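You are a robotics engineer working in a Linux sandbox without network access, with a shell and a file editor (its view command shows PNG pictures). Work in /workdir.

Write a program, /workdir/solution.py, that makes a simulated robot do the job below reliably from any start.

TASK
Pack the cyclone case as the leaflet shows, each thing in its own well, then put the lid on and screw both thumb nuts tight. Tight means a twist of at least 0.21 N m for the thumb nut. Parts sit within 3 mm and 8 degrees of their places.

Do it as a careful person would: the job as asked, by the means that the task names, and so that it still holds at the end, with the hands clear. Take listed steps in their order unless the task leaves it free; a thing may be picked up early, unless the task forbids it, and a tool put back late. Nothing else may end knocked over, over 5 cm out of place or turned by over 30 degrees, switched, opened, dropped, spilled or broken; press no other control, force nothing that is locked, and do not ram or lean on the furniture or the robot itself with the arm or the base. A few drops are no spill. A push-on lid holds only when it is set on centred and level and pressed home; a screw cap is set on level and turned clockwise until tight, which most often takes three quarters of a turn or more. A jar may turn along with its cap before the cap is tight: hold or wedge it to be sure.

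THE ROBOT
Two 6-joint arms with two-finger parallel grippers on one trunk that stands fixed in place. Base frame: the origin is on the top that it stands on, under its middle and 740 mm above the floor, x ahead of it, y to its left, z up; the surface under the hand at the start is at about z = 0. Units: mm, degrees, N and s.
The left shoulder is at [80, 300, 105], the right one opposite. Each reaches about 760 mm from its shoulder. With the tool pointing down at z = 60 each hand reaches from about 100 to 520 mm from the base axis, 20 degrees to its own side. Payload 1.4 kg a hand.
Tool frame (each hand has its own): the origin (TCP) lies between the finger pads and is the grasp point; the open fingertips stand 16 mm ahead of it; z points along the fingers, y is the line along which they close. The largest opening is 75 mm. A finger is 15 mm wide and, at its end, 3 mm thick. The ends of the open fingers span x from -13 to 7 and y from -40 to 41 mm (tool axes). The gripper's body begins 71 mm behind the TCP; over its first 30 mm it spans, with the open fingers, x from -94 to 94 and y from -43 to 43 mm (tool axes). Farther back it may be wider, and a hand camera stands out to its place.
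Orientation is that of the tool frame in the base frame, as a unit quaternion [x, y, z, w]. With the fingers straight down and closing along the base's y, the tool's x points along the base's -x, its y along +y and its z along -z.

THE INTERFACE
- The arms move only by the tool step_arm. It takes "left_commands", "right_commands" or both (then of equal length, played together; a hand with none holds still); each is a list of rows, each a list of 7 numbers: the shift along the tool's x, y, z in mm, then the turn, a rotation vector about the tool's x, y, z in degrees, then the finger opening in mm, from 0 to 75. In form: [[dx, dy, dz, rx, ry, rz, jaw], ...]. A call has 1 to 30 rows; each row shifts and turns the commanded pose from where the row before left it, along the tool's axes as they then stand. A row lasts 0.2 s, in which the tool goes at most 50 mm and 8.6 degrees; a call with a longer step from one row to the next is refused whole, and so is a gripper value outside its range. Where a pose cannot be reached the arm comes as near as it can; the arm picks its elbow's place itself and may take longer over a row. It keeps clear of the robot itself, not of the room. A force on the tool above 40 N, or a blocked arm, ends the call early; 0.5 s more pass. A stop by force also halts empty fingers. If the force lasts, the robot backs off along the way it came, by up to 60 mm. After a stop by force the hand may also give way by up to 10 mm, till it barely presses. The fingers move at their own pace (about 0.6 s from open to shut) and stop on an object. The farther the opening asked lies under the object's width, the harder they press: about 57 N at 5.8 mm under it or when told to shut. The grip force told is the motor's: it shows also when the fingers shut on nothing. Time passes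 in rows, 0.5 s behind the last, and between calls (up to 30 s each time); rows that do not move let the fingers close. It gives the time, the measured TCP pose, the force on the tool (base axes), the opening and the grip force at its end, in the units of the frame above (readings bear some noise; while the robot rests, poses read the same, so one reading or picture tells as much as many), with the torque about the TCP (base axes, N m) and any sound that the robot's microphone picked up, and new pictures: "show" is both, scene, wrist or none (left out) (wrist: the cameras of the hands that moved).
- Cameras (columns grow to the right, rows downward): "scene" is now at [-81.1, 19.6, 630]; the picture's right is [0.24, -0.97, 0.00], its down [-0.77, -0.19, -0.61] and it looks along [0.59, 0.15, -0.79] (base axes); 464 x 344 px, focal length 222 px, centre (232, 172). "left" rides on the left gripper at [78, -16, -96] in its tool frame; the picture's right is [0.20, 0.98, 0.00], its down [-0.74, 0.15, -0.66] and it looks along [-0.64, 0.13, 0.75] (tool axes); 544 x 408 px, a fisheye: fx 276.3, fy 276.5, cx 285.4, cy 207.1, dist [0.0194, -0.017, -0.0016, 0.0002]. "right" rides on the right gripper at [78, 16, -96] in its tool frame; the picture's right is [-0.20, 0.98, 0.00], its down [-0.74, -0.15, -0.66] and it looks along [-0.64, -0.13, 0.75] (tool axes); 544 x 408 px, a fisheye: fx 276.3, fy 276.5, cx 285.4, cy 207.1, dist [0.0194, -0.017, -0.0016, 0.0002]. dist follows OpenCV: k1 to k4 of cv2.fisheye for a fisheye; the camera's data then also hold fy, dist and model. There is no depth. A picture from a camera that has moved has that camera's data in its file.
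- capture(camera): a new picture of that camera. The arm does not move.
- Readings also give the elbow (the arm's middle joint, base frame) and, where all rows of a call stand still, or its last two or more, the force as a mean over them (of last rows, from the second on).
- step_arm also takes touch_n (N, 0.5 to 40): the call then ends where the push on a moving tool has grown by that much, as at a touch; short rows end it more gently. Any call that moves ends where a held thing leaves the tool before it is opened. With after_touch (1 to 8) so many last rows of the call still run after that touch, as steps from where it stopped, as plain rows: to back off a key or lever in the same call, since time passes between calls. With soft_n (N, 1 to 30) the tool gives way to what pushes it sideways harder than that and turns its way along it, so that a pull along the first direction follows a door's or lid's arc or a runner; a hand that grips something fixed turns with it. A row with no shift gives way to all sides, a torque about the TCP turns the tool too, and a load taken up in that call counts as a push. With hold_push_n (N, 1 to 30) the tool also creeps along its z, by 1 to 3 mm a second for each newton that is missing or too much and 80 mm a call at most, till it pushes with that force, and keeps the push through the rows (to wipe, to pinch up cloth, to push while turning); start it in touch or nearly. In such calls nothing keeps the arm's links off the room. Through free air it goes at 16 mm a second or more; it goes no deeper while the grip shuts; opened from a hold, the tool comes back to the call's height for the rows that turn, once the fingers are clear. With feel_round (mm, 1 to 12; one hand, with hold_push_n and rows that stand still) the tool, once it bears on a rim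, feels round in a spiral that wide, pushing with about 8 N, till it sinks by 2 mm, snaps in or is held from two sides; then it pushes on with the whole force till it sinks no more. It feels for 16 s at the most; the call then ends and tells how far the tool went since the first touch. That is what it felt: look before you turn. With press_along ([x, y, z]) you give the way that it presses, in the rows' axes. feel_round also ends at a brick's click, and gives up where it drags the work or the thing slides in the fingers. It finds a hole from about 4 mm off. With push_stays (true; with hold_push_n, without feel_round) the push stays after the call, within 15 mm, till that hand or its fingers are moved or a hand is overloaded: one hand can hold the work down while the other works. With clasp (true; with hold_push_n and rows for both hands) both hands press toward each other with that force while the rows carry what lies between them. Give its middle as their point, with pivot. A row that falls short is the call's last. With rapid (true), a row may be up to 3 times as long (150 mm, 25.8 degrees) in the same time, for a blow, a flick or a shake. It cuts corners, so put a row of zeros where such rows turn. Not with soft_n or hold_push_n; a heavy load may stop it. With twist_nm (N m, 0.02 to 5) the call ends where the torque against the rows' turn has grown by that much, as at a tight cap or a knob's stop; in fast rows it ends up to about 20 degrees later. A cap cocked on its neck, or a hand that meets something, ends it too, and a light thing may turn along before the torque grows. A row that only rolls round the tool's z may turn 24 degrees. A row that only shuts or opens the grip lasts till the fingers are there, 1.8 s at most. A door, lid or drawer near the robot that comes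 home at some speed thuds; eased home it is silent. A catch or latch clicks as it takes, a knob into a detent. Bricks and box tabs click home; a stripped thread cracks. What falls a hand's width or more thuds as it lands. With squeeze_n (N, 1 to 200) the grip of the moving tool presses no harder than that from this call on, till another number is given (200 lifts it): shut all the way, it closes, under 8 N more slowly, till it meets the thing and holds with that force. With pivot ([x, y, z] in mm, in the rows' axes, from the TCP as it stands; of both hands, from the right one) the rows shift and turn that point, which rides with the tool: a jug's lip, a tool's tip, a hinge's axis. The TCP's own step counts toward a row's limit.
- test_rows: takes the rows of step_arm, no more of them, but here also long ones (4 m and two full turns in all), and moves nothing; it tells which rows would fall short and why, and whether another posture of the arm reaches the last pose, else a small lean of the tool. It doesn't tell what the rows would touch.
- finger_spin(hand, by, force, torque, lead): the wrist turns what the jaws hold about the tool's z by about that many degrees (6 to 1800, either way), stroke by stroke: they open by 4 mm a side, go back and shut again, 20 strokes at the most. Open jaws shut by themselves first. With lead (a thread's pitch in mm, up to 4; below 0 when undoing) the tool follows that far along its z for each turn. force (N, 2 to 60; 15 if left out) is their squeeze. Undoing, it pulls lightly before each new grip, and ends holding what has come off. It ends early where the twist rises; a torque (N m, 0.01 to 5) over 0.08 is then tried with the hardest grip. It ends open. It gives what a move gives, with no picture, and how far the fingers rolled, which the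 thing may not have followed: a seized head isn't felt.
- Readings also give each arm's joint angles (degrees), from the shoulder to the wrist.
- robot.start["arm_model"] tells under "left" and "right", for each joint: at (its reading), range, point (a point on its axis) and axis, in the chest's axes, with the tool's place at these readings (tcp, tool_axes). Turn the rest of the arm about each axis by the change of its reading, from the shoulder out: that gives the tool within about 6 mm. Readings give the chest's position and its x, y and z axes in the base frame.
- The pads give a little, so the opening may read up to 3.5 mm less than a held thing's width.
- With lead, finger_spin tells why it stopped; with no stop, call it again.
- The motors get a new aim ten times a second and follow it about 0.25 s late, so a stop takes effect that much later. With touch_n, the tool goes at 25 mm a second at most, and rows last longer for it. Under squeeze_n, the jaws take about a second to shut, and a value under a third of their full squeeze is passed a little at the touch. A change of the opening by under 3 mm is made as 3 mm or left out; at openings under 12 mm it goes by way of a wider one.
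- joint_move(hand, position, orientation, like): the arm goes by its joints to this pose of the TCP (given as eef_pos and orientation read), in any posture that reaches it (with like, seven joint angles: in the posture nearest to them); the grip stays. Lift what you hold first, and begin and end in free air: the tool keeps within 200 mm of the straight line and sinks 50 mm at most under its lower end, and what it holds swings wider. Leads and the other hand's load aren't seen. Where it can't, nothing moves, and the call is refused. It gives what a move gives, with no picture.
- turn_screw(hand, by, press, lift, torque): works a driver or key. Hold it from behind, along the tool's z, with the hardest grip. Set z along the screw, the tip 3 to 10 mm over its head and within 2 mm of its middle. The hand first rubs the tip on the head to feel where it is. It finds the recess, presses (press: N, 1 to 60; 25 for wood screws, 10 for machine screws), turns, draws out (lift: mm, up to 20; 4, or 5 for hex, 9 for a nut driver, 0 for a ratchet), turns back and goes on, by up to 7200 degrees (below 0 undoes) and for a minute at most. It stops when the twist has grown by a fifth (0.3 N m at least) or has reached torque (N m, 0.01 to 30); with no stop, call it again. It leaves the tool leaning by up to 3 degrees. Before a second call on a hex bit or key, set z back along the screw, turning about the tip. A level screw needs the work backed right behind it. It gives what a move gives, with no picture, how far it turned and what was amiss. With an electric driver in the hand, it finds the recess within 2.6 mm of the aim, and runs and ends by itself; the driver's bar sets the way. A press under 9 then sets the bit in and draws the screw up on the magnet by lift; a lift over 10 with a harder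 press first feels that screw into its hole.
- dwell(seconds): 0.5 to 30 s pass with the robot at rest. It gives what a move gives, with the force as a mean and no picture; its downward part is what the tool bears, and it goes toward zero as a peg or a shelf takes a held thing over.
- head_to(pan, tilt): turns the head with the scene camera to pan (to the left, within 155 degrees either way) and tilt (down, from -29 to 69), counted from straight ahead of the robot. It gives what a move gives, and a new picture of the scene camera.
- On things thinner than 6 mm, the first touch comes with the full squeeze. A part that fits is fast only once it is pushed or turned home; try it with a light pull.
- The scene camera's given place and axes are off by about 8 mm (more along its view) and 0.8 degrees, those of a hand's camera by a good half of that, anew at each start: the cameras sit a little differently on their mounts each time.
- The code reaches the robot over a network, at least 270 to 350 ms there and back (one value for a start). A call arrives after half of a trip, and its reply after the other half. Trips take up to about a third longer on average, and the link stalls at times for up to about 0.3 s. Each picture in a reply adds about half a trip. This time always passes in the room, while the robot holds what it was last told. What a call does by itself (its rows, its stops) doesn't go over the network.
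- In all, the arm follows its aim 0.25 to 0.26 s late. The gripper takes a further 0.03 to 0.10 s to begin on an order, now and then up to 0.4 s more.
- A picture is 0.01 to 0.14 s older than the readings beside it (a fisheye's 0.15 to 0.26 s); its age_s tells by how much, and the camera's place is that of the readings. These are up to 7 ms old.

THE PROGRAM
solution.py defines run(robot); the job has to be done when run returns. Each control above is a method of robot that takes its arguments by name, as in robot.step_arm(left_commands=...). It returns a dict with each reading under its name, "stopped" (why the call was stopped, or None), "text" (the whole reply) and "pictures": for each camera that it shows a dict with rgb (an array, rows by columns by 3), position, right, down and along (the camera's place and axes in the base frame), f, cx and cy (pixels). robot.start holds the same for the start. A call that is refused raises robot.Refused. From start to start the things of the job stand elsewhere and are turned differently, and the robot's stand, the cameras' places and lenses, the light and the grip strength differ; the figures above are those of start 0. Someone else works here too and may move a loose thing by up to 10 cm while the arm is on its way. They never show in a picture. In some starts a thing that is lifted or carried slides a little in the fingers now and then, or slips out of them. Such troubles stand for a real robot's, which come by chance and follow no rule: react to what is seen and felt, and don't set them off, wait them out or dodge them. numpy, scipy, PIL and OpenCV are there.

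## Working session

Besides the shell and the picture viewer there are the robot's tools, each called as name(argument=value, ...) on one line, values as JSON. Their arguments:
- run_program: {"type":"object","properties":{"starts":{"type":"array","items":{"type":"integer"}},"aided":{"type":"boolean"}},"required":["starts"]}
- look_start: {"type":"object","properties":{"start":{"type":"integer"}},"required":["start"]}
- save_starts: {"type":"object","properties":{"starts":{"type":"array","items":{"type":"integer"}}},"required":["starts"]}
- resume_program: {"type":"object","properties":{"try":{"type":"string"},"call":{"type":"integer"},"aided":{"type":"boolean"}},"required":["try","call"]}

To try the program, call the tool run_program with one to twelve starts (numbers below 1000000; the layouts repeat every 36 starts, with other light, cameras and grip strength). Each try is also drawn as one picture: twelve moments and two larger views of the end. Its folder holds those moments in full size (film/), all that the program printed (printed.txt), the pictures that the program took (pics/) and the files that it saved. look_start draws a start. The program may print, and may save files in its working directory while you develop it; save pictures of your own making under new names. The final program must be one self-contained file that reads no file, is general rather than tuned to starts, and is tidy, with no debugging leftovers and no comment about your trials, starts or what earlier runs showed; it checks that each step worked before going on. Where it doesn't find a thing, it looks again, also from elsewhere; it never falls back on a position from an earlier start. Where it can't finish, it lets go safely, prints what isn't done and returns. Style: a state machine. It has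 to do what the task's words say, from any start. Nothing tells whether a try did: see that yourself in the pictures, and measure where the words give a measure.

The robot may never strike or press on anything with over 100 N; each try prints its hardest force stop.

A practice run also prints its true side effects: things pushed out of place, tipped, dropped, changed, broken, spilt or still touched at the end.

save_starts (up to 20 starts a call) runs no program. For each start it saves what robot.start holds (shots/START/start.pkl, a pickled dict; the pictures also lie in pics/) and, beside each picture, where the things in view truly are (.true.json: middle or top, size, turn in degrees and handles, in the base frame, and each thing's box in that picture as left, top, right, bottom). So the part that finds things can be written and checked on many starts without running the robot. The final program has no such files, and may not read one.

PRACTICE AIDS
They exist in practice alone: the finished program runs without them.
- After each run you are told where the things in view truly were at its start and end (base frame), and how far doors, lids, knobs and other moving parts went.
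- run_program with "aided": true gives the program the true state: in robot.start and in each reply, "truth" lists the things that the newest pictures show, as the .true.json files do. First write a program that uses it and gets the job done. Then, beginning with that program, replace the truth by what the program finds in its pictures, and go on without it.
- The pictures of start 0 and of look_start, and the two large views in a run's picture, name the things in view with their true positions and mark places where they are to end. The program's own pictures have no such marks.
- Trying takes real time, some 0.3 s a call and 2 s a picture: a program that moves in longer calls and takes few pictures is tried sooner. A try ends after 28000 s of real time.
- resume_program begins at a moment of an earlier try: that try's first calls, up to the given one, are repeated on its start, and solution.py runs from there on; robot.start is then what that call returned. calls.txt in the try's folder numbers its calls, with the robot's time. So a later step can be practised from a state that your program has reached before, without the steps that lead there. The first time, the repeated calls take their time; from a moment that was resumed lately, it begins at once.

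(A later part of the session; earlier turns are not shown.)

View /workdir/runs/022_start2/film.png

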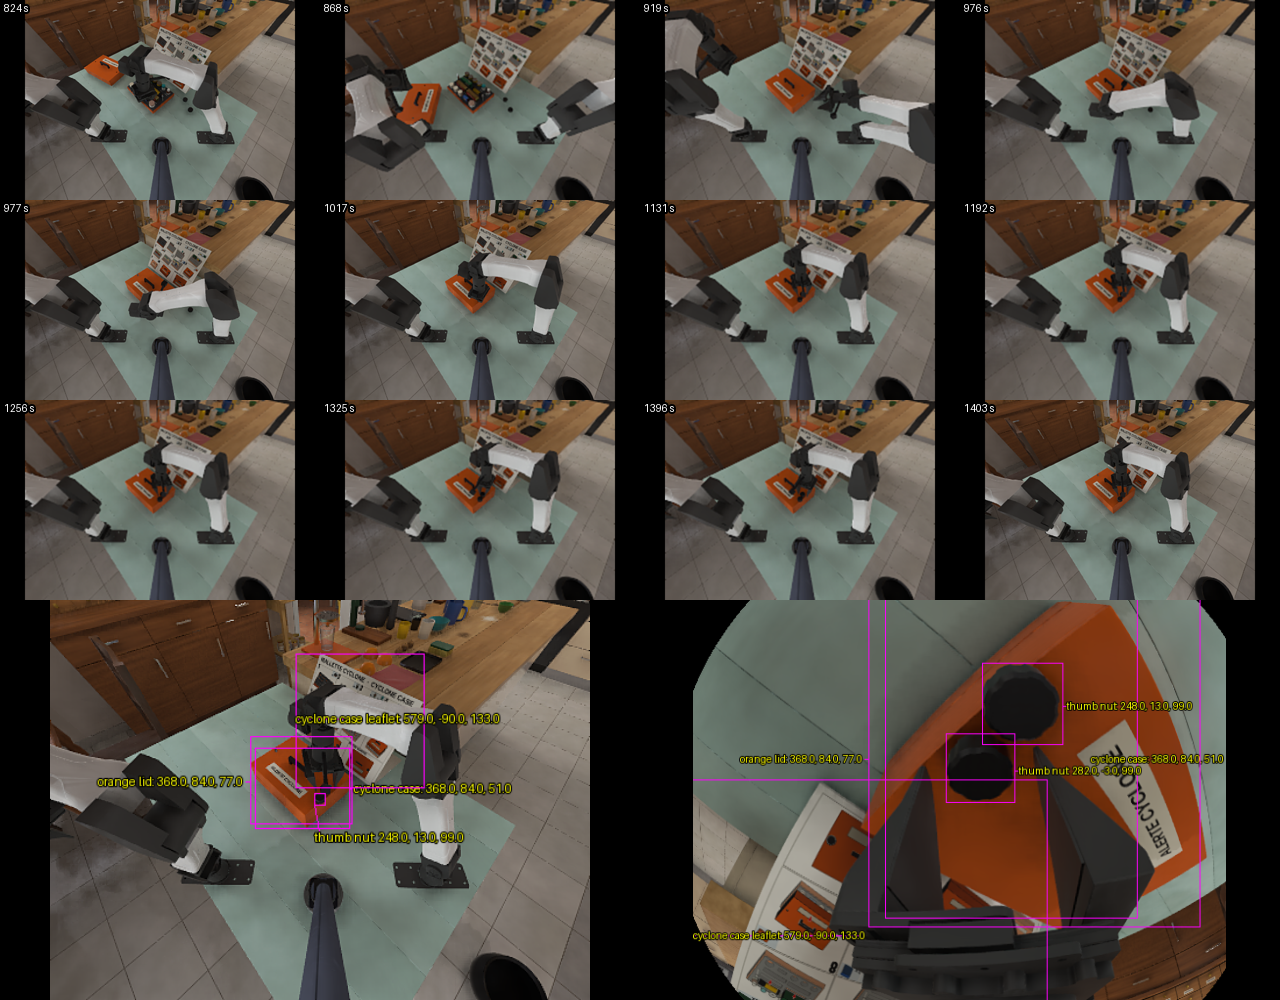

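```bash
cd /workdir && sed -n 1,330p src/c_vision.py
```

```text
# ---------------------------------------------------------------- pictures

STRIDE = 3
SIGHT = 280.0
RANDOM = np.random.default_rng(0)


def climb(score, dims, rounds=6, count=100):
    """The best of a brood of vectors that starts as standard normal draws, and its score."""
    brood = np.vstack([np.zeros(dims), RANDOM.normal(size=(3 * count, dims))])
    for _ in range(rounds):
        scores = score(brood)
        elite = brood[np.argsort(-scores)[:count // 8]]
        a, b, c = elite[RANDOM.integers(len(elite), size=(3, count))]
        brood = np.vstack([elite, a + 0.6 * (b - c) + RANDOM.normal(0, 0.02, a.shape)])
    return brood[0], scores.max()


class Lens:
    """A camera's projection and the colour that the table has in it."""

    def __init__(self, picture):
        self.height, self.width = picture["rgb"].shape[:2]
        self.focal = np.array([picture["f"], picture.get("fy", picture["f"])])
        self.centre = np.array([picture["cx"], picture["cy"]])
        self.angles = np.linspace(0, 1.55, 800)
        self.radii = np.tan(self.angles)
        if "dist" in picture:
            self.radii = self.angles * np.polyval([*picture["dist"][::-1], 1], self.angles ** 2)
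        cells = np.stack(np.meshgrid(np.arange(1, self.width + 1, STRIDE), np.arange(1, self.height + 1, STRIDE)), -1)
        self.rows, self.columns = cells.shape[:2]
        self.cells = cells.reshape(-1, 2)
        self.grid = self.rays(self.cells)
        self.white = None

    def pixels(self, points):
        out = np.hypot(points[..., 0], points[..., 1]) + 1e-9
        scale = np.interp(np.arctan2(out, points[..., 2]), self.angles, self.radii) / out
        return points[..., :2] * scale[..., None] * self.focal + self.centre

    def rays(self, pixels):
        flat = (pixels - self.centre) / self.focal
        angle = np.interp(norm(flat), self.radii, self.angles)[..., None]
        return np.concatenate([unit(flat) * np.sin(angle), np.cos(angle)], -1)

    def inside(self, pixels, margin=0):
        u, v = pixels[..., 0], pixels[..., 1]
        return ((u >= margin) & (u <= self.width - 1 - margin) & (v >= margin) & (v <= self.height - 1 - margin)
                & ((u - self.centre[0]) ** 2 + (v - self.centre[1]) ** 2 < (292 - margin) ** 2))

    def index(self, pixels):
        """Flat pixel and cell numbers."""
        u = np.clip(pixels[..., 0] + 0.5, 0, self.width - 1).astype(int)
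        v = np.clip(pixels[..., 1] + 0.5, 0, self.height - 1).astype(int)
        return v * self.width + u, v // STRIDE * self.columns + u // STRIDE

    def balance(self, rgb):
        """Takes the table's colour from the commonest light, greenish shade of a picture."""
        rgb = rgb[::2, ::2].reshape(-1, 3) + 1.0
        tint = np.log(rgb[:, [0, 2]] / rgb[:, [1]])
        green = (tint[:, 0] < -0.02) & (tint[:, 0] > -0.6) & (abs(tint[:, 1] + 0.08) < 0.25) & (rgb[:, 1] > 60)
        if green.mean() > 0.05:
            near = norm(tint - np.median(tint[green], 0)) < 0.06
            self.white = np.median(rgb[green & near], 0) if (green & near).any() else self.white


class View:
    """One picture, with the log-likelihood of every paint at each of its pixels."""

    def __init__(self, lens, picture, mount):
        self.lens, self.mount = lens, mount
        self.rgb = cv2.GaussianBlur(np.float32(picture["rgb"]), (0, 0), 0.7)
        if lens.white is None:
            lens.balance(self.rgb)
        white = np.float32(TABLE_RGB if lens.white is None else lens.white)
        colour = np.log(self.rgb.reshape(-1, 3) / white + np.float32(0.08)).T
        terms = np.vstack([colour, colour[[0, 1, 2, 0, 0, 1]] * colour[[0, 1, 2, 1, 2, 2]]])
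        self.like = np.zeros((UNKNOWN + 1, colour.shape[1]), np.float32)
        for row, (mean, triangle, stray) in zip(self.like, COLOURS.values()):
            mean, root = np.array(mean), np.zeros((3, 3))
            root[np.tril_indices(3)] = triangle
            k = np.linalg.inv(root @ root.T)
            weights = np.float32([*(k @ mean), *(-np.diag(k) / 2), -k[0, 1], -k[0, 2], -k[1, 2]])
            level = (np.log(np.linalg.det(k)) - mean @ k @ mean) / 2 - 2
            np.maximum(weights @ terms + np.float32(level), np.float32(np.log(stray)), out=row)

    @property
    def camera(self):
        return self.mount.pose()

    def gain(self, paint, other, pixel):
        """How much better one paint explains the pixels than another."""
        return np.clip(self.like[paint, pixel] - self.like[other, pixel], -4, 4)

    def match(self, shape, poses, behind, density=1):
        """Summed gain and visible area (px) of a shape at some poses."""
        points, normals, paints, area = shape.skin(density * int(60 + min(shape.radius ** 2 / 15, 900)))
        poses = inv(self.camera) @ poses
        points = apply(poses, points)
        far = norm(points)
        facing = -np.sum(points * (normals @ np.swapaxes(poses[..., :3, :3], -1, -2)), -1)
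        pixels = self.lens.pixels(points)
        pixel, cell = self.lens.index(pixels)
        depth, paint = behind
        shown = (facing > 0) & self.lens.inside(pixels) & (far < depth[cell] + 3)
        weight = shown * facing / far ** 3 * area * self.lens.focal.prod()
        return np.sum(weight * self.gain(paints, paint[cell], pixel), -1), weight.sum(-1)

    def find_edges(self, pixels, normals, paints, reach):
        """Offsets along the normals to the steps between two paints; NaN where there is none."""
        steps = np.arange(-reach - 2, reach + 2.1, 0.5)
        lines = np.float32(pixels[:, None] + normals[:, None] * steps[:, None])
        aside = np.float32(normals[:, None, ::-1] * (1, -1))
        profile = sum(cv2.remap(self.rgb, lines + k * aside, None, cv2.INTER_LINEAR) for k in (-1, 0, 1)) / 3
        slope = norm(profile[:, 4:] - profile[:, :-4]) / 2
        side = np.clip(self.gain(paints[:, :1], paints[:, 1:], self.lens.index(lines)[0]), -2, 2)
        contrast = side[:, :-8] - side[:, 8:]
        left, peak, right = slope[:, 1:-3], slope[:, 2:-2], slope[:, 3:-1]
        merit = np.log(peak + 1e-3) + 0.5 * contrast - (steps[4:-4] / reach) ** 2
        merit[(peak < left) | (peak <= right) | (peak < 2.5) | (contrast < 0.7)] = -np.inf
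        best = np.arange(len(merit)), merit.argmax(1)
        fine = (right - left)[best] / np.maximum((2 * peak - left - right)[best], 1e-6) / 4
        return np.where(np.isfinite(merit[best]), steps[4:-4][best[1]] + fine, np.nan)

    def marks(self, parts, count, reach):
        """For the first so many parts: points on their visible edges, the normals, and where the picture has them."""
        lens, camera = self.lens, self.camera
        owner, local, points, ahead = [], [], [], []
        for k, (shape, pose) in enumerate(parts[:count]):
            T = inv(camera) @ pose
            p, along = shape.outline(place(inv(T)), np.clip(shape.radius / norm(place(T)) / 7, 3 / lens.focal[0], 6 / lens.focal[0]))
            owner, local = owner + [np.full(len(p), k)], local + [p]
            points, ahead = points + [apply(T, p)], ahead + [apply(T, p + 0.1 * along)]
        owner, local, points, ahead = (np.concatenate(a) for a in (owner, local, points, ahead))
        pixels = lens.pixels(points)
        normals = unit(lens.pixels(ahead) - pixels)[:, ::-1] * (1, -1)
        i = np.flatnonzero(lens.inside(pixels, reach + 4))
        probes = pixels[i, None] + normals[i, None] * np.array([-2.5, -1, 0, 1, 2.5])[:, None]
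        depth, paint = (a.reshape(-1, 5) for a in front(cast(parts, camera, lens.rays(probes).reshape(-1, 3))))
        clean = ((depth[:, 2] > norm(points[i]) - 0.5) & (paint[:, 1] != paint[:, 3])
                 & (paint[:, 0] == paint[:, 1]) & (paint[:, 3] == paint[:, 4]))
        i, paint = i[clean], paint[clean]
        offsets = self.find_edges(pixels[i], normals[i], paint[:, [1, 3]], reach) if len(i) else np.zeros(0)
        found = pixels[i] + normals[i] * offsets[:, None]
        return [(local[i][own], normals[i][own], found[own]) for k in range(count) for own in [owner[i] == k]]

    def tug(self, camera, pose, marks, reach):
        """Stiffness and force with which the marks draw a thing, and how many of them agree with it."""
        local, normals, found = (a[np.isfinite(marks[2][:, 0])] for a in marks)
        points = apply(pose, local)
        pixels = self.lens.pixels(apply(inv(camera), points + np.vstack([np.zeros(3), 0.01 * np.eye(3)])[:, None]))
        miss = np.sum((found - pixels[0]) * normals, 1)
        slope = np.sum((pixels[1:] - pixels[0]) * normals, 2).T / 0.01
        wrench = np.hstack([np.cross(points, slope), slope])
        weight = 1 / (1 + (miss / (0.3 * reach)) ** 2) / (0.5 ** 2 * max(1, len(miss) / 40))
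        return wrench.T * weight @ wrench, wrench.T @ (weight * miss), np.exp(-miss ** 2 / 2).sum()

    def rate(self, shape, pose, others, behind):
        camera = self.camera
        marks = self.marks([(shape, pose), *others], 1, 2)[0]
        return Fit(pose, *self.match(shape, pose, behind, 3), self.tug(camera, pose, marks, 2)[2], len(marks[0]))

    def search(self, shape, pivot, pose, sigma, behind):
        """The pose, loose about a pivot, at which a shape's paints explain most."""
        free, offset = np.flatnonzero(sigma > 0.5), inv(pivot) @ pose

        def poses(z):
            v = np.zeros(z.shape[:-1] + (6,))
            v[..., free] = z * sigma[free]
            return pivot @ twist(v) @ offset

        z, gain = climb(lambda z: self.match(shape, poses(z), behind)[0], len(free), 2 + len(free), 24 * len(free))
        return poses(z), gain

    def settle(self, shape, pivot, pose, sigma, others):
        """The pose, loose about a pivot, at which a shape's edges fit best."""
        camera, offset, v = self.camera, inv(pivot) @ pose, np.zeros(6)
        spring = 1 / (sigma + 1e-3) ** 2
        for reach in (5, 3):
            marks = self.marks([(shape, pose), *others], 1, reach)[0]
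            for _ in range(3):
                stiffness, force, _ = self.tug(camera, pose, marks, reach)
                screws = adjoint(pivot @ twist(v))
                v += np.linalg.solve(screws.T @ stiffness @ screws + np.diag(spring), screws.T @ force - spring * v)
                pose = pivot @ twist(v) @ offset
        return pose


class Fit(namedtuple("Fit", "pose gain area support marks")):
    """How a thing at a pose agrees with a picture: by colour over its area, and by edges at its marks."""

    @property
    def merit(self):
        return self.gain / 60 + self.support - 0.4 * self.marks

    @property
    def good(self):
        colour, edges = self.gain / max(self.area, 1), self.support / max(self.marks, 1)
        return self.support > 7 and colour > 0.3 and edges > 0.4 and colour + 4 * edges > 3.4


def cast(parts, camera, rays):
    """Depth and paint that each (shape, pose) shows along camera rays; the table comes last."""
    depth = np.full((len(parts) + 1, len(rays)), np.inf, np.float32)
    paint = np.full(depth.shape, TABLE, np.uint8)
    for k, (shape, pose) in enumerate(parts):
        T = inv(pose) @ camera
        i = rays_near(apply(inv(T), shape.middle[None])[0], shape.radius, np.zeros(3), rays)
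        if len(i):
            depth[k, i], paint[k, i] = shape.hit(place(T), rays[i] @ T[:3, :3].T)
    depth[-1] = (camera[2, 3] + 5) / np.maximum(-rays @ camera[2, :3], 1e-3)
    return depth, paint


def front(layers, without=None):
    """Depth and paint of the nearest layer."""
    depth, paint = layers if without is None else (np.delete(a, without, 0) for a in layers)
    nearest = depth.argmin(0), np.arange(depth.shape[1])
    return depth[nearest], paint[nearest]


# ---------------------------------------------------------------- the filter
# Six unknowns belong to each frame: a rotation vector and a shift, or an arm's joint errors.

JOINT_ERROR = np.full(6, 2.0)
SAG = np.array([0.4, 0.4, 0.4, 1.3, 1.3, 1.3])
MOUNT_ERROR = np.array([0.5, 0.5, 0.5, 3.5, 3.5, 3.5])
HEAD_ERROR = np.array([0.8, 0.8, 0.8, 6.0, 6.0, 10.0])
FLAT = np.array([0.05, 0.05, 8.0, 7.0, 7.0, 0.1])
ASKEW = np.array([10.0, 10.0, 8.0, 7.0, 7.0, 9.0])
SLID = np.array([0.4, 10.0, 0.4, 4.0, 0.2, 4.0])
SEATED = np.array([1.0, 1.0, 0.5, 0.4, 0.4, 0.3])
NUDGE = np.array([0.0, 0.0, 0.1, 0.3, 0.3, 0.0])
PAD = 6.0
FIXED = np.full(6, 0.01)
READING = np.array([0.06, 0.06, 0.06, 0.05, 0.05, 0.05])


def adjoint(T):
    """Maps a twist in the frame T to spin (radians) and shift at the origin of the base frame."""
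    spin = np.radians(T[:3, :3])
    return np.block([[spin, np.zeros((3, 3))], [np.cross(place(T), spin.T).T, T[:3, :3]]])


class Filter:
    def __init__(self):
        self.x, self.cov = np.zeros(0), np.zeros((0, 0))

    def new_slot(self):
        self.x, self.cov = np.pad(self.x, (0, 6)), np.pad(self.cov, (0, 6))
        return slice(len(self.x) - 6, len(self.x))

    def fade(self, slot, keep, sigma):
        """Keeps a share of what is known about a slot and makes up the rest with noise."""
        self.x[slot] *= keep
        self.cov[slot] *= keep
        self.cov[:, slot] *= keep
        self.blur(slot, np.sqrt(1 - keep ** 2) * sigma)

    def blur(self, slot, sigma):
        self.cov[slot, slot] += np.diag(np.square(sigma))

    def measure(self, rows, misses, noise):
        """Takes in that rows @ (change of the unknowns) should come to the misses; noise is a covariance's root."""
        gain = np.linalg.solve(rows @ self.cov @ rows.T + noise @ noise.T, rows @ self.cov).T
        self.x += gain @ misses
        self.cov -= gain @ rows @ self.cov


class Frame:
    """The pose parent @ anchor @ (twist of the unknowns) @ offset."""

    def __init__(self, state, parent, anchor, sigma):
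        self.state, self.slot = state, state.new_slot()
        self.parent, self.anchor, self.offset = parent, anchor, EYE
        state.blur(self.slot, sigma)

    def pivot(self):
        return (self.parent.pose() if self.parent else EYE) @ self.anchor @ twist(self.state.x[self.slot])

    def pose(self):
        return self.pivot() @ self.offset

    def screws(self):
        """How the frame moves with each unknown of the filter."""
        screws = self.parent.screws() if self.parent else np.zeros((6, len(self.state.x)))
        screws[:, self.slot] = adjoint(self.pivot())
        return screws

    def put(self, parent, pivot, pose, sigma):
        """Starts anew at a pose, loose about the pivot's axes."""
        self.parent, self.offset = parent, inv(pivot) @ pose
        self.anchor = inv(parent.pose()) @ pivot if parent else pivot
        self.state.fade(self.slot, 0.0, sigma)

    def hand_over(self, parent, pivot):
        """Rides with another parent from now on, and keeps what is known of its pose."""
        change = np.eye(len(self.state.x))
        change[self.slot] = np.linalg.solve(adjoint(pivot), self.screws() - (parent.screws() if parent else 0))
        cov = change @ self.state.cov @ change.T
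        self.put(parent, pivot, self.pose(), FIXED)
        self.state.cov = cov


class Joints(Frame):
    """An arm's flange, from its joint readings and their errors."""

    def __init__(self, state, hand):
        super().__init__(state, None, EYE, JOINT_ERROR)
        self.hand, self.read = hand, np.zeros(6)

    def angles(self):
        return self.read + self.state.x[self.slot]

    def pose(self):
        return forward(self.hand, self.angles())

    def screws(self):
        screws = np.zeros((6, len(self.state.x)))
        pose, slope = slopes(self.hand, self.angles())
        screws[:, self.slot] = adjoint(pose) @ slope
        return screws


class Body(Frame):
    """A thing that has been seen; it is loose, held, packed, or lost from sight."""

    def __init__(self, state, kind):
        super().__init__(state, None, EYE, FLAT)
        self.kind, self.shape, self.round = kind, SHAPES[kind], KINDS[kind].period == 0
```

```bash
cd /workdir && sed -n 331,680p src/c_vision.py; cat rp.py
```

```text
        self.status, self.slop, self.facing, self.sightings, self.fit = "lost", FLAT, 0.0, 0, None

    def middle(self):
        return apply(self.pose(), self.shape.middle[None])[0]

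    def lay(self, pose, slop=FLAT):
        """Starts anew at a pose; slop tells in which ways it may lie otherwise."""
        self.status, self.slop = "loose", slop * (1, 1, not self.round or pose[2, 2] < 0.9, 1, 1, 1)
        self.put(None, shift(*apply(pose, self.shape.middle[None])[0]), pose, self.slop)


class Finger:
    def __init__(self, tool, side):
        self.tool, self.side, self.width = tool, side, 75.0
        self.kind, self.status, self.shape, self.screws = "finger", "finger", FINGERS[side > 0], tool.screws

    def pose(self):
        return self.tool.pose() @ shift(y=self.side * self.width / 2)


# ---------------------------------------------------------------- the scene

# What rides with a camera shows the same errors in each picture, so it counts for less.
TRUST = {"held": 0.5, "finger": 0.5, "leaflet": 0.2}
UNSEEN_HEIGHT = 85.0


class World:
    """What is known of the things, arms and cameras; it learns from readings and pictures."""

    def __init__(self, start):
        self.state, self.bodies = Filter(), []
        self.joints = {hand: Joints(self.state, hand) for hand in HANDS}
        self.tool = {hand: Frame(self.state, self.joints[hand], EYE, SAG) for hand in HANDS}
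        self.camera = {hand: Frame(self.state, self.tool[hand], MOUNT[hand], MOUNT_ERROR) for hand in HANDS}
        self.camera["scene"] = Frame(self.state, None, EYE, HEAD_ERROR)
        self.fingers = {hand: [Finger(self.tool[hand], side) for side in (-1, 1)] for hand in HANDS}
        self.unsighted, self.floor = set(HANDS), UNSEEN_HEIGHT
        self.lens = {name: Lens(picture) for name, picture in start["pictures"].items()}
        self.read(start)

    def read(self, reply):
        for hand in HANDS:
            pose, slope = slopes(hand, joints_of(reply, hand))
            miss = untwist(inv(pose) @ tool_of(reply, hand)) / READING
            slope = slope / READING[:, None]
            angles = joints_of(reply, hand) + np.linalg.solve(slope.T @ slope + np.eye(6) / 0.05 ** 2, slope.T @ miss)
            self.state.fade(self.tool[hand].slot, np.exp(-norm(angles - self.joints[hand].read) / 40), SAG)
            self.joints[hand].read = angles
            for finger in self.fingers[hand]:
                finger.width = reply[hand + "_width"]

    def present(self, *kinds):
        return [b for b in self.bodies if b.status != "lost" and (not kinds or b.kind in kinds)]

    @property
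    def case(self):
        return next(b for b in self.bodies if b.kind == "case")

    def shape_of(self, kind):
        return next((b.shape for b in self.bodies if b.kind == kind), SHAPES[kind])

    def pack(self, body, pose):
        """Makes a body a part of the case, at a pose in it."""
        body.put(self.case, self.case.pose() @ pose, self.case.pose() @ pose, FIXED)
        body.status = "packed"
        self.shape_case()

    def unpack(self, body):
        body.status = "lost"
        self.shape_case()

    def shape_case(self):
        packed = [b for b in self.bodies if b.status == "packed"]
        covered = WELL_KINDS * any(b.kind == "lid" for b in packed)
        self.case.shape = Shape(*SHAPES["case"].solids,
                                *(solid.moved(b.anchor) for b in packed if b.kind not in covered for solid in b.shape.solids))

    def add(self, kind, pose, slop=FLAT):
        """Lays a thing of this kind at a pose: the nearest lost one, or a new one."""
        lost = [b for b in self.bodies if b.kind == kind and b.status == "lost"]
        body = min(lost, key=lambda b: norm(place(b.pose()) - place(pose))) if lost else Body(self.state, kind)
        if not lost:
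            self.bodies.append(body)
        body.lay(pose, slop)
        body.facing, body.sightings = 0.0, 1
        return body

    def grasp(self, hand, body):
        """The fingers have shut on a body, which centres and squares it between them."""
        pivot, pose = self.tool[hand].pose() @ shift(z=PAD), body.pose()
        across = unit(np.cross(pivot[:3, 1], pose[:3, 2]))
        pivot[:3, :3] = np.c_[across, pivot[:3, 1], np.cross(across, pivot[:3, 1])]
        centre = apply(inv(pose), place(pivot)[None]) * (not body.round, 0, 1)
        body.hand_over(self.tool[hand], pivot)
        body.status, body.slop = "held", SLID
        self.state.blur(body.slot, np.array([3, 0.7, 0 if body.round else 5, 0.5, 5, 0.3]))
        poses = body.anchor @ twist(np.vstack([np.zeros(6), 0.01 * np.eye(6)])) @ body.offset
        misses = np.c_[apply(poses, centre)[:, 0, 1], np.degrees(poses[:, 1, [2, 0]]) * (1, not body.round)]
        rows = np.zeros((3, len(self.state.x)))
        rows[:, body.slot] = (misses[1:] - misses[0]).T / 0.01
        self.state.measure(rows, -misses[0], np.diag([0.4, 0.5, 0.5]))

    def touch(self, body, base, height):
        """A body's foot rests at a height on another body."""
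        foot = place(body.pose())
        row = np.r_[np.cross(foot, Z), Z] @ (body.screws() - base.screws())
        self.state.measure(row[None], np.array([height - (foot - place(base.pose()))[2]]), np.array([[1.0]]))

    def arm_parts(self, hand, parked=False):
        upper, fore, wrist, tool = links(hand, PARK[hand] if parked else self.joints[hand].angles())
        return [(UPPER_ARM, upper), (FOREARM, fore), (WRIST_BLOCK, wrist), (GRIPPER, tool), (STALK[hand], tool)]

    def scenery(self, name, first=None):
        """The bodies to compare with a camera's picture, and all parts that it may show, those first."""
        bodies = [b for b in self.present() if b.status != "packed"] + self.fingers.get(name, [])
        first = bodies if first is None else first
        parts = [(b.shape, b.pose()) for b in first + [b for b in bodies if b not in first]]
        parts += [(POLE_FOOT if name == "scene" else POLE, EYE)]
        for hand in HANDS:
            parts += [(FOOT, shift(*BASE[hand][:2]))] + self.arm_parts(hand)[:4 if hand == name else 5]
            parts += [(f.shape, f.pose()) for f in self.fingers[hand] if hand != name]
        return first, parts

    def render(self, name):
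        bodies, parts = self.scenery(name)
        return bodies, parts, cast(parts, self.camera[name].pose(), self.lens[name].grid)

    def observe(self, name, picture, kinds=(), fallen=()):
        """Learns from a picture; looks in it for new things of some kinds, and for fallen ones."""
        camera = self.camera[name]
        view = View(self.lens[name], picture, camera)
        if name == "scene":
            camera.anchor = shift(*picture["position"])
            camera.anchor[:3, :3] = np.array([picture["right"], picture["down"], picture["along"]]).T
        if name in self.unsighted:
            self.sight_fingers(name, view)
        pull = self.align(name, view, "loose")
        for body in self.review(name, view, [b for b in self.present() if b.parent is camera.parent and b.status == "held"]):
            pull[body.slot] = 0
        self.refine(name, view, None, pull)
        loose = [b for b in self.present() if b.status == "loose" and b.kind != "leaflet"]
        changed = self.review(name, view, loose)
        changed += self.detect(name, view, sorted({*kinds, *(b.kind for b in loose if b.status == "lost")}), fallen)
        if changed:
            self.refine(name, view, changed, 0)
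        return view

    def sight_fingers(self, name, view):
        """Learns how a hand's camera sits, if both fingers stand out clearly."""
        before = self.state.x.copy(), self.state.cov.copy()
        self.unsighted.remove(name)
        self.refine(name, view, self.fingers[name], self.align(name, view, "finger"))
        fingers, parts = self.scenery(name, self.fingers[name])
        if any(view.tug(view.camera, finger.pose(), marks, 2)[2] <= 0.65 * max(len(marks[0]), 20)
               for finger, marks in zip(fingers, view.marks(parts, 2, 2))):
            self.state.x, self.state.cov = before
            self.unsighted.add(name)

    def align(self, name, view, status):
        """Shifts the camera till the paints of some bodies fall on their colours; gives the change."""
        lens, camera, pull = view.lens, self.camera[name], np.zeros(len(self.state.x))
        for _ in range(3):
            bodies, _, layers = self.render(name)
            depth, paint = front(layers)
            still = [k for k, b in enumerate(bodies) if b.status == status and b.kind != "leaflet"]
            owner = layers[0].argmin(0)
            shown = np.isin(owner, still) & lens.inside(lens.cells)
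            if shown.sum() < 30:
                break
            pose = camera.pose()
            shares = np.bincount(owner[shown], minlength=len(bodies))
            screws = sum(bodies[k].screws() * shares[k] / shown.sum() for k in still if shares[k]) - camera.screws()
            screws = np.linalg.solve(adjoint(pose), screws)
            root = np.linalg.cholesky(screws @ self.state.cov @ screws.T + 1e-6 * np.eye(6)) * 1.3
            points = lens.grid[shown] * depth[shown, None]
            flow = (lens.pixels(apply(twist(root.T * 0.01), points)) - lens.cells[shown]) / 0.01
            spread = np.sqrt(np.mean(np.sum(flow ** 2, (0, 2))))
            if spread < 1.5:
                break
            flat = paint.reshape(lens.rows, lens.columns)
            band = cv2.morphologyEx(flat, cv2.MORPH_GRADIENT, np.ones((3, 3)), iterations=int(2 + spread / 2)).ravel()
            chosen = RANDOM.permutation(np.flatnonzero(band[shown]))[:700]
            cells, paints, flow = lens.cells[shown][chosen], paint[shown][chosen], flow[:, chosen]
            clear = (owner == len(layers[0]) - 1) | np.isin(owner, still)

            def score(z):
                pixels = cells + np.tensordot(z, flow, 1)
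                pixel, cell = lens.index(pixels)
                return np.sum(view.gain(paints, TABLE, pixel) * clear[cell] * lens.inside(pixels), 1) / 8 - np.sum(z * z, 1)

            z = climb(score, 6, 9, int(np.clip(12 * spread, 80, 300)))[0]
            change = self.state.cov @ screws.T @ np.linalg.solve(root.T, z) * 1.3 ** 2
            self.state.x += change
            pull += change
            if np.abs(np.tensordot(z, flow, 1)).max() < 12:
                break
        return pull

    def review(self, name, view, chosen):
        """Follows things that have shifted or face the other way, and drops those that are gone; lists the first."""
        if not chosen:
            return []
        bodies, parts, layers = self.render(name)
        changed = []
        for k, body in enumerate(bodies):
            if body not in chosen:
                continue
            body.fit, whole = None, np.isfinite(layers[0][k]).sum() * STRIDE ** 2
            if whole < 200:
                continue
            behind, others = front(layers, k), parts[:k] + parts[k + 1:]
            old = best = view.rate(body.shape, body.pose(), others, behind)
            if old.area < max(200, 0.25 * whole):
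                continue
            pivot = body.pivot() if body.status == "held" else shift(*body.middle())
            for scale, enough in ((0, 1.0 if body.status == "held" else 0.7), (1, 0.7), (2.5, 0.5)):
                if best.good and best.support >= enough * best.marks:
                    break
                pose = view.search(body.shape, pivot, old.pose, scale * body.slop, behind)[0] if scale else old.pose
                new = view.rate(body.shape, view.settle(body.shape, pivot, pose, body.slop, others), others, behind)
                swing = between(new.pose[:3, 2], old.pose[:3, 2]) / body.slop[:2].max()
                if new.good and new.merit > max(best.merit, old.merit + 3 + 0.15 * old.marks + swing ** 2 / 4):
                    best = new
            if KINDS[body.kind].period == 360 and body.status == "loose" and body.facing < 60 and best.pose[2, 2] > 0.9:
                pose = view.search(body.shape, pivot, best.pose @ turn(2, 180), body.slop / 2, behind)[0]
                new = view.rate(body.shape, view.settle(body.shape, pivot, pose, body.slop, others), others, behind)
                body.facing += best.merit - new.merit
                best, body.facing = new if body.facing < 0 else best, abs(body.facing)
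            body.fit, body.sightings = best, body.sightings + best.good
            if best is not old:
                body.put(body.parent, pivot, best.pose, body.slop)
                changed.append(body)
            elif old.gain < -0.3 * old.area and old.support < 0.35 * old.marks and body.status != "held":
                body.status = "lost"
        return changed

    def guesses(self, view, kind, fallen, behind, count=2400):
        """Poses that bring a spot of a kind's telltale paints on a like pixel which nothing known explains."""
        lens, camera, shape = view.lens, view.camera, self.shape_of(kind)
        points, normals, paints, _ = shape.skin(400)
        rays, pixel = lens.grid @ camera[:3, :3].T, lens.index(lens.cells)[0]
        sight = SIGHT + 5 * shape.radius
        usable = lens.inside(lens.cells) & (camera[2, 3] - shape.high[2] < -rays[:, 2] * sight)
        lies = np.array(rests(kind)[:None if fallen else 1])
        grounds = [0.0] + [z for seat in WELLS if seat.kind == kind and fallen for z in (0.0, FOAM, seat.z)]
        found = [np.zeros((0, 4, 4))]
        for paint in (PAINT[name] for name in KINDS[kind].telltales):
            odd = np.flatnonzero(usable & (view.gain(paint, behind[1], pixel) > 2) & (view.like[paint, pixel] > -1))
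            if len(odd) > 5 and paint in paints:
                n = min(count, 30 * len(odd)) * (1 + 3 * fallen)
                cell, sample = RANDOM.choice(odd, n), RANDOM.choice(np.flatnonzero(paints == paint), n)
                ground = RANDOM.choice(grounds, n)
                poses = shift(z=ground) @ turn(2, RANDOM.uniform(0, 360, n)) @ lies[RANDOM.integers(len(lies), size=n)]
                spot = apply(poses, points[sample, None])[:, 0]
                far = (camera[2, 3] - spot[:, 2]) / np.maximum(-rays[cell, 2], 1e-3)
                poses[:, :3, 3] += place(camera) + rays[cell] * far[:, None] - spot
                facing = np.einsum("nij,nj,ni->n", poses[:, :3, :3], normals[sample], rays[cell]) < 0
                on_case = np.any([b.shape.distance(apply(inv(b.pose()), place(poses) * (1, 1, 0.1))) < 10
                                  for b in self.present("case")] + [np.zeros(n, bool)], 0)
                found.append(poses[facing & (far > 0) & (far < np.minimum(behind[0][cell] + 10, sight)) & (on_case == (ground > 0))])
        return np.vstack(found)

    def candidates(self, view, kind, fallen, behind):
        """The distinct poses at which a kind's paints explain most, each with its slop."""
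        shape, period = self.shape_of(kind), KINDS[kind].period
        poses = self.guesses(view, kind, fallen, behind)
        if not len(poses):
            return
        gain = np.array([1, 1.5]) @ np.hstack([view.match(shape, part, behind) for part in np.array_split(poses, 1 + len(poses) // 300)])
        middles = apply(poses, shape.middle[None])[:, 0]
        for _ in range(KINDS[kind].count + 3 + 3 * fallen):
            k = gain.argmax()
            if gain[k] < 300:
                return
            pivot, slop = shift(*middles[k]), ASKEW if apply(poses[k], shape.box)[:, 2].min() > 1 else FLAT
            sigma = np.r_[slop[:2], 15.0 * (period > 0 or poses[k, 2, 2] < 0.9), np.full(2, shape.radius / 5), slop[5]]
            pose, merit = view.search(shape, pivot, poses[k], sigma, behind)
            middle = apply(pose, shape.middle[None])[0]
            if merit > 0:
                yield pose, slop
            if merit > 0 and period == 360:
                yield view.search(shape, shift(*middle), pose @ turn(2, 180), sigma / 2, behind)[0], slop
            alike = (between(poses[:, :3, 2], pose[:3, 2]) < 50) & (norm(middles - middle) < 0.7 * shape.radius)
            gain[alike & ((merit > 0) | (norm(middles - middles[k]) < 0.3 * shape.radius))] = gain[k] = 0

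    def detect(self, name, view, kinds, fallen):
        """Adds the things that explain the most of what is still unexplained, best first; lists them."""
        if not kinds:
            return []
        _, parts, layers = self.render(name)
        behind = front(layers)
        open_view = np.full(len(behind[0]), np.inf), behind[1]
        fits, added = [], []
        for kind in kinds:
            shape = self.shape_of(kind)
            for pose, slop in self.candidates(view, kind, kind in fallen, behind):
                pose = view.settle(shape, shift(*apply(pose, shape.middle[None])[0]), pose, slop, parts)
                fits.append((view.rate(shape, pose, parts, behind), kind, slop))
        for fit, kind, slop in sorted(fits, key=lambda f: -f[0].merit):
            shape = self.shape_of(kind)
            fit = view.rate(shape, fit.pose, parts, behind) if added and fit.good else fit
            middle = apply(fit.pose, shape.middle[None])
            if (fit.good and fit.area > max(300, 0.45 * view.match(shape, fit.pose, open_view)[1])
                    and view.lens.inside(view.lens.pixels(apply(inv(view.camera), middle)), 5)[0]
                    and min(other.distance(apply(inv(pose), middle))[0] for other, pose in parts) > -4
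                    and len(self.present(kind)) < KINDS[kind].count + 2 * (shape.radius < 100)):
                added.append(self.add(kind, fit.pose, slop))
                added[-1].fit = fit
                _, parts, layers = self.render(name)
                behind = front(layers)
        return added

    def find_leaflet(self, name, view):
        """Looks for the leaflet, which stands behind the case."""
        _, parts, layers = self.render(name)
        shape, pose = SHAPES["leaflet"], self.case.pose() @ LEAFLET_PLACE
        slop = np.array([0.05, 0.05, 2.0, 20.0, 20.0, 0.1])
        for _ in range(2):
            pose = view.settle(shape, pose, view.search(shape, pose, pose, slop, front(layers))[0], slop, parts)
            slop = slop / 2
        self.add("leaflet", pose)

    def refine(self, name, view, bodies, pull):
        """Fits the edges of some bodies, or all, by an iterated Kalman update from a state pulled off its prior."""
        state, prior = self.state, self.state.x - pull
        for reach in (6, 3, 2):
            bodies, parts = self.scenery(name, bodies)
            if not bodies:
                return
            shown = [(b, m) for b, m in zip(bodies, view.marks(parts, len(bodies), reach))
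                     if len(m[0]) and not (b.status == "finger" and name in self.unsighted)]
            for _ in range(2):
                info, push = np.zeros(state.cov.shape), np.zeros(len(prior))
                camera, moves = view.camera, view.mount.screws()
                for body, marks in shown:
                    stiffness, force, _ = view.tug(camera, body.pose(), marks, reach)
                    trust = TRUST.get(body.status, TRUST.get(body.kind, 1.0))
                    screws = (body.screws() - moves) * trust
                    info += screws.T @ stiffness @ screws
                    push += screws.T @ force * trust
                system = np.eye(len(prior)) + state.cov @ info
                state.x = prior + np.linalg.solve(system, state.cov @ (push + info @ (state.x - prior)))
        cov = np.linalg.solve(system, state.cov)
        state.cov = (cov + cov.T) / 2


"""python rp.py RUN first last [show,...]: feeds the recorded replies first+1..last to the checkpointed world (current code)."""
import os,sys
os.environ['OPENBLAS_NUM_THREADS']='1'
exec(open('/workdir/lib.py').read()+open('/workdir/spy.py').read()+open('/workdir/dev.py').read())
import glob,dv
def log(*a): print(*a)
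def recorded(run):
    C=dv.calls(run);files=sorted(glob.glob(run+'/pics/*.png'),key=lambda f:int(os.path.basename(f).split('_')[0]));q={c:[f for f in files if f.endswith(c+'.png')] for c in('left','right','scene')}
    for n,k,r in C:
        for c,p in r['pictures'].items(): p['file']=q[c].pop(0)
    return C
def with_rgb(r):
    for p in r['pictures'].values(): p['rgb']=cv2.imread(p['file'])[...,::-1]
    return r
class Out(Exception): pass
class Tape(Spy):
    class Refused(Exception): pass
    def __init__(s,run,n,last):
        s.C=recorded(run);s.base=int(open(run+'/base.txt').read()) if os.path.exists(run+'/base.txt') else 0
        s.n=n;s.end=last;s.start=s.last=with_rgb(s.C[n-s.base][2]);s.truth=s.last.get('truth')
    def __getattr__(s,name):
        def call(**k):
            while True:
                s.n+=1
                if s.n>s.end or s.n-s.base>=len(s.C): raise Out
                n,kk,r=s.C[s.n-s.base]
                if 'show' in k and 'show' not in kk: s.job.world.read(r);continue
                if 'show' in kk and 'show' not in k: s.n-=1;r=s.last
                break
            s.last=with_rgb(r);s.truth=r.get('truth');return r
        return call
def replay(run,first,last,show=(),scale=2,hook=None):
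    ck=sorted(glob.glob(run+'/ck_%04d_*'%first),key=os.path.getmtime)[0] if first else None
    rb=Tape(run,first,last);job=load(ck,rb) if ck else Dev(rb);rb.job=job;ims=[];globals()['dump']=lambda *a:None
    plain=World.observe
    def observe(w,name,pic,*a,**k):
        v=plain(w,name,pic,*a,**k)
        if rb.n in show: ims.append(dv.overlay(w,name,v,scale,pic['rgb']))
        if hook: hook(job,rb.n,name,v)
        return v
    World.observe=observe
    try: job.run()
    except Out: pass
    World.observe=plain
    if ims: dv.save('o',dv.mosaic(ims,2 if scale>1 else 4))
    return job
if __name__=='__main__' and len(sys.argv)>3 and sys.argv[0]=='rp.py':
    replay(glob.glob('runs/'+sys.argv[1]+'*')[0],int(sys.argv[2]),int(sys.argv[3]),eval(sys.argv[4]+',') if len(sys.argv)>4 else (),int(sys.argv[5]) if len(sys.argv)>5 else 2)
```

```bash
cd /workdir && ls runs/022_start2/ | head -50 | tr '\n' ' '; python rp.py 022 463 478 469,474,476,478 2 2>&1 | cut -c1-200 | tail -20
```

```text
base.txt calls.pkl calls.txt ck_0416_choose.pkl ck_0416_inspect.pkl ck_0421_approach.pkl ck_0421_choose.pkl ck_0430_carry.pkl ck_0432_set_down.pkl ck_0434_release.pkl ck_0437_approach.pkl ck_0437_choose.pkl ck_0445_carry.pkl ck_0447_watch.pkl ck_0450_fit.pkl ck_0459_release.pkl ck_0463_approach.pkl ck_0463_choose.pkl ck_0474_carry.pkl ck_0476_fit.pkl ck_0491_release.pkl ck_0494_recover.pkl ck_0497_approach.pkl ck_0497_choose.pkl ck_0506_carry.pkl ck_0508_fit.pkl ck_0514_release.pkl ck_0517_approach.pkl ck_0517_choose.pkl ck_0634_recover.pkl ck_0637_approach.pkl ck_0637_choose.pkl ck_0648_recover.pkl ck_0651_approach.pkl ck_0651_choose.pkl ck_0661_recover.pkl ck_0664_approach.pkl ck_0664_choose.pkl film film.png log.txt pics printed.txt solution.py [463 913] choose > approach nut right cost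 6 lean 0 open 54 at [307 -161 11] -> (122.0, 0) cpu 2
[467 931]    look nut loose fit 2.6 45/58 err [0.4 0.0 -0.1] tilt 0/0
[468 933]    reach [0.1 0.2 0.0 -0.3 1.0 -0.5]
[469 934]    look nut loose fit 2.7 44/57 err [0.4 0.1 -0.1] tilt 0/0
[471 937]    reach [0.0 0.1 -0.2 -1.8 0.4 0.4]
[471 937] approach > grip  cpu 1
[472 939] grip > lift 30.9 cpu 0
[474 942]    look nut held fit 2.0 21/40 err [0.3 1.7 1.3] tilt 4/0
[474 942] lift > carry  cpu 0
[476 946]    look nut held fit 3.0 29/41 err [-1.1 0.2 1.5] tilt 45/41
[476 946] carry > fit  cpu 0
[477 947]    lower 109 foot [-5.7 9.8 113.0] tilt 46.2 F [-0 0 1]
[478 948]    look nut held fit 2.6 29/45 err [-0.8 0.4 1.3] tilt 46/42
```

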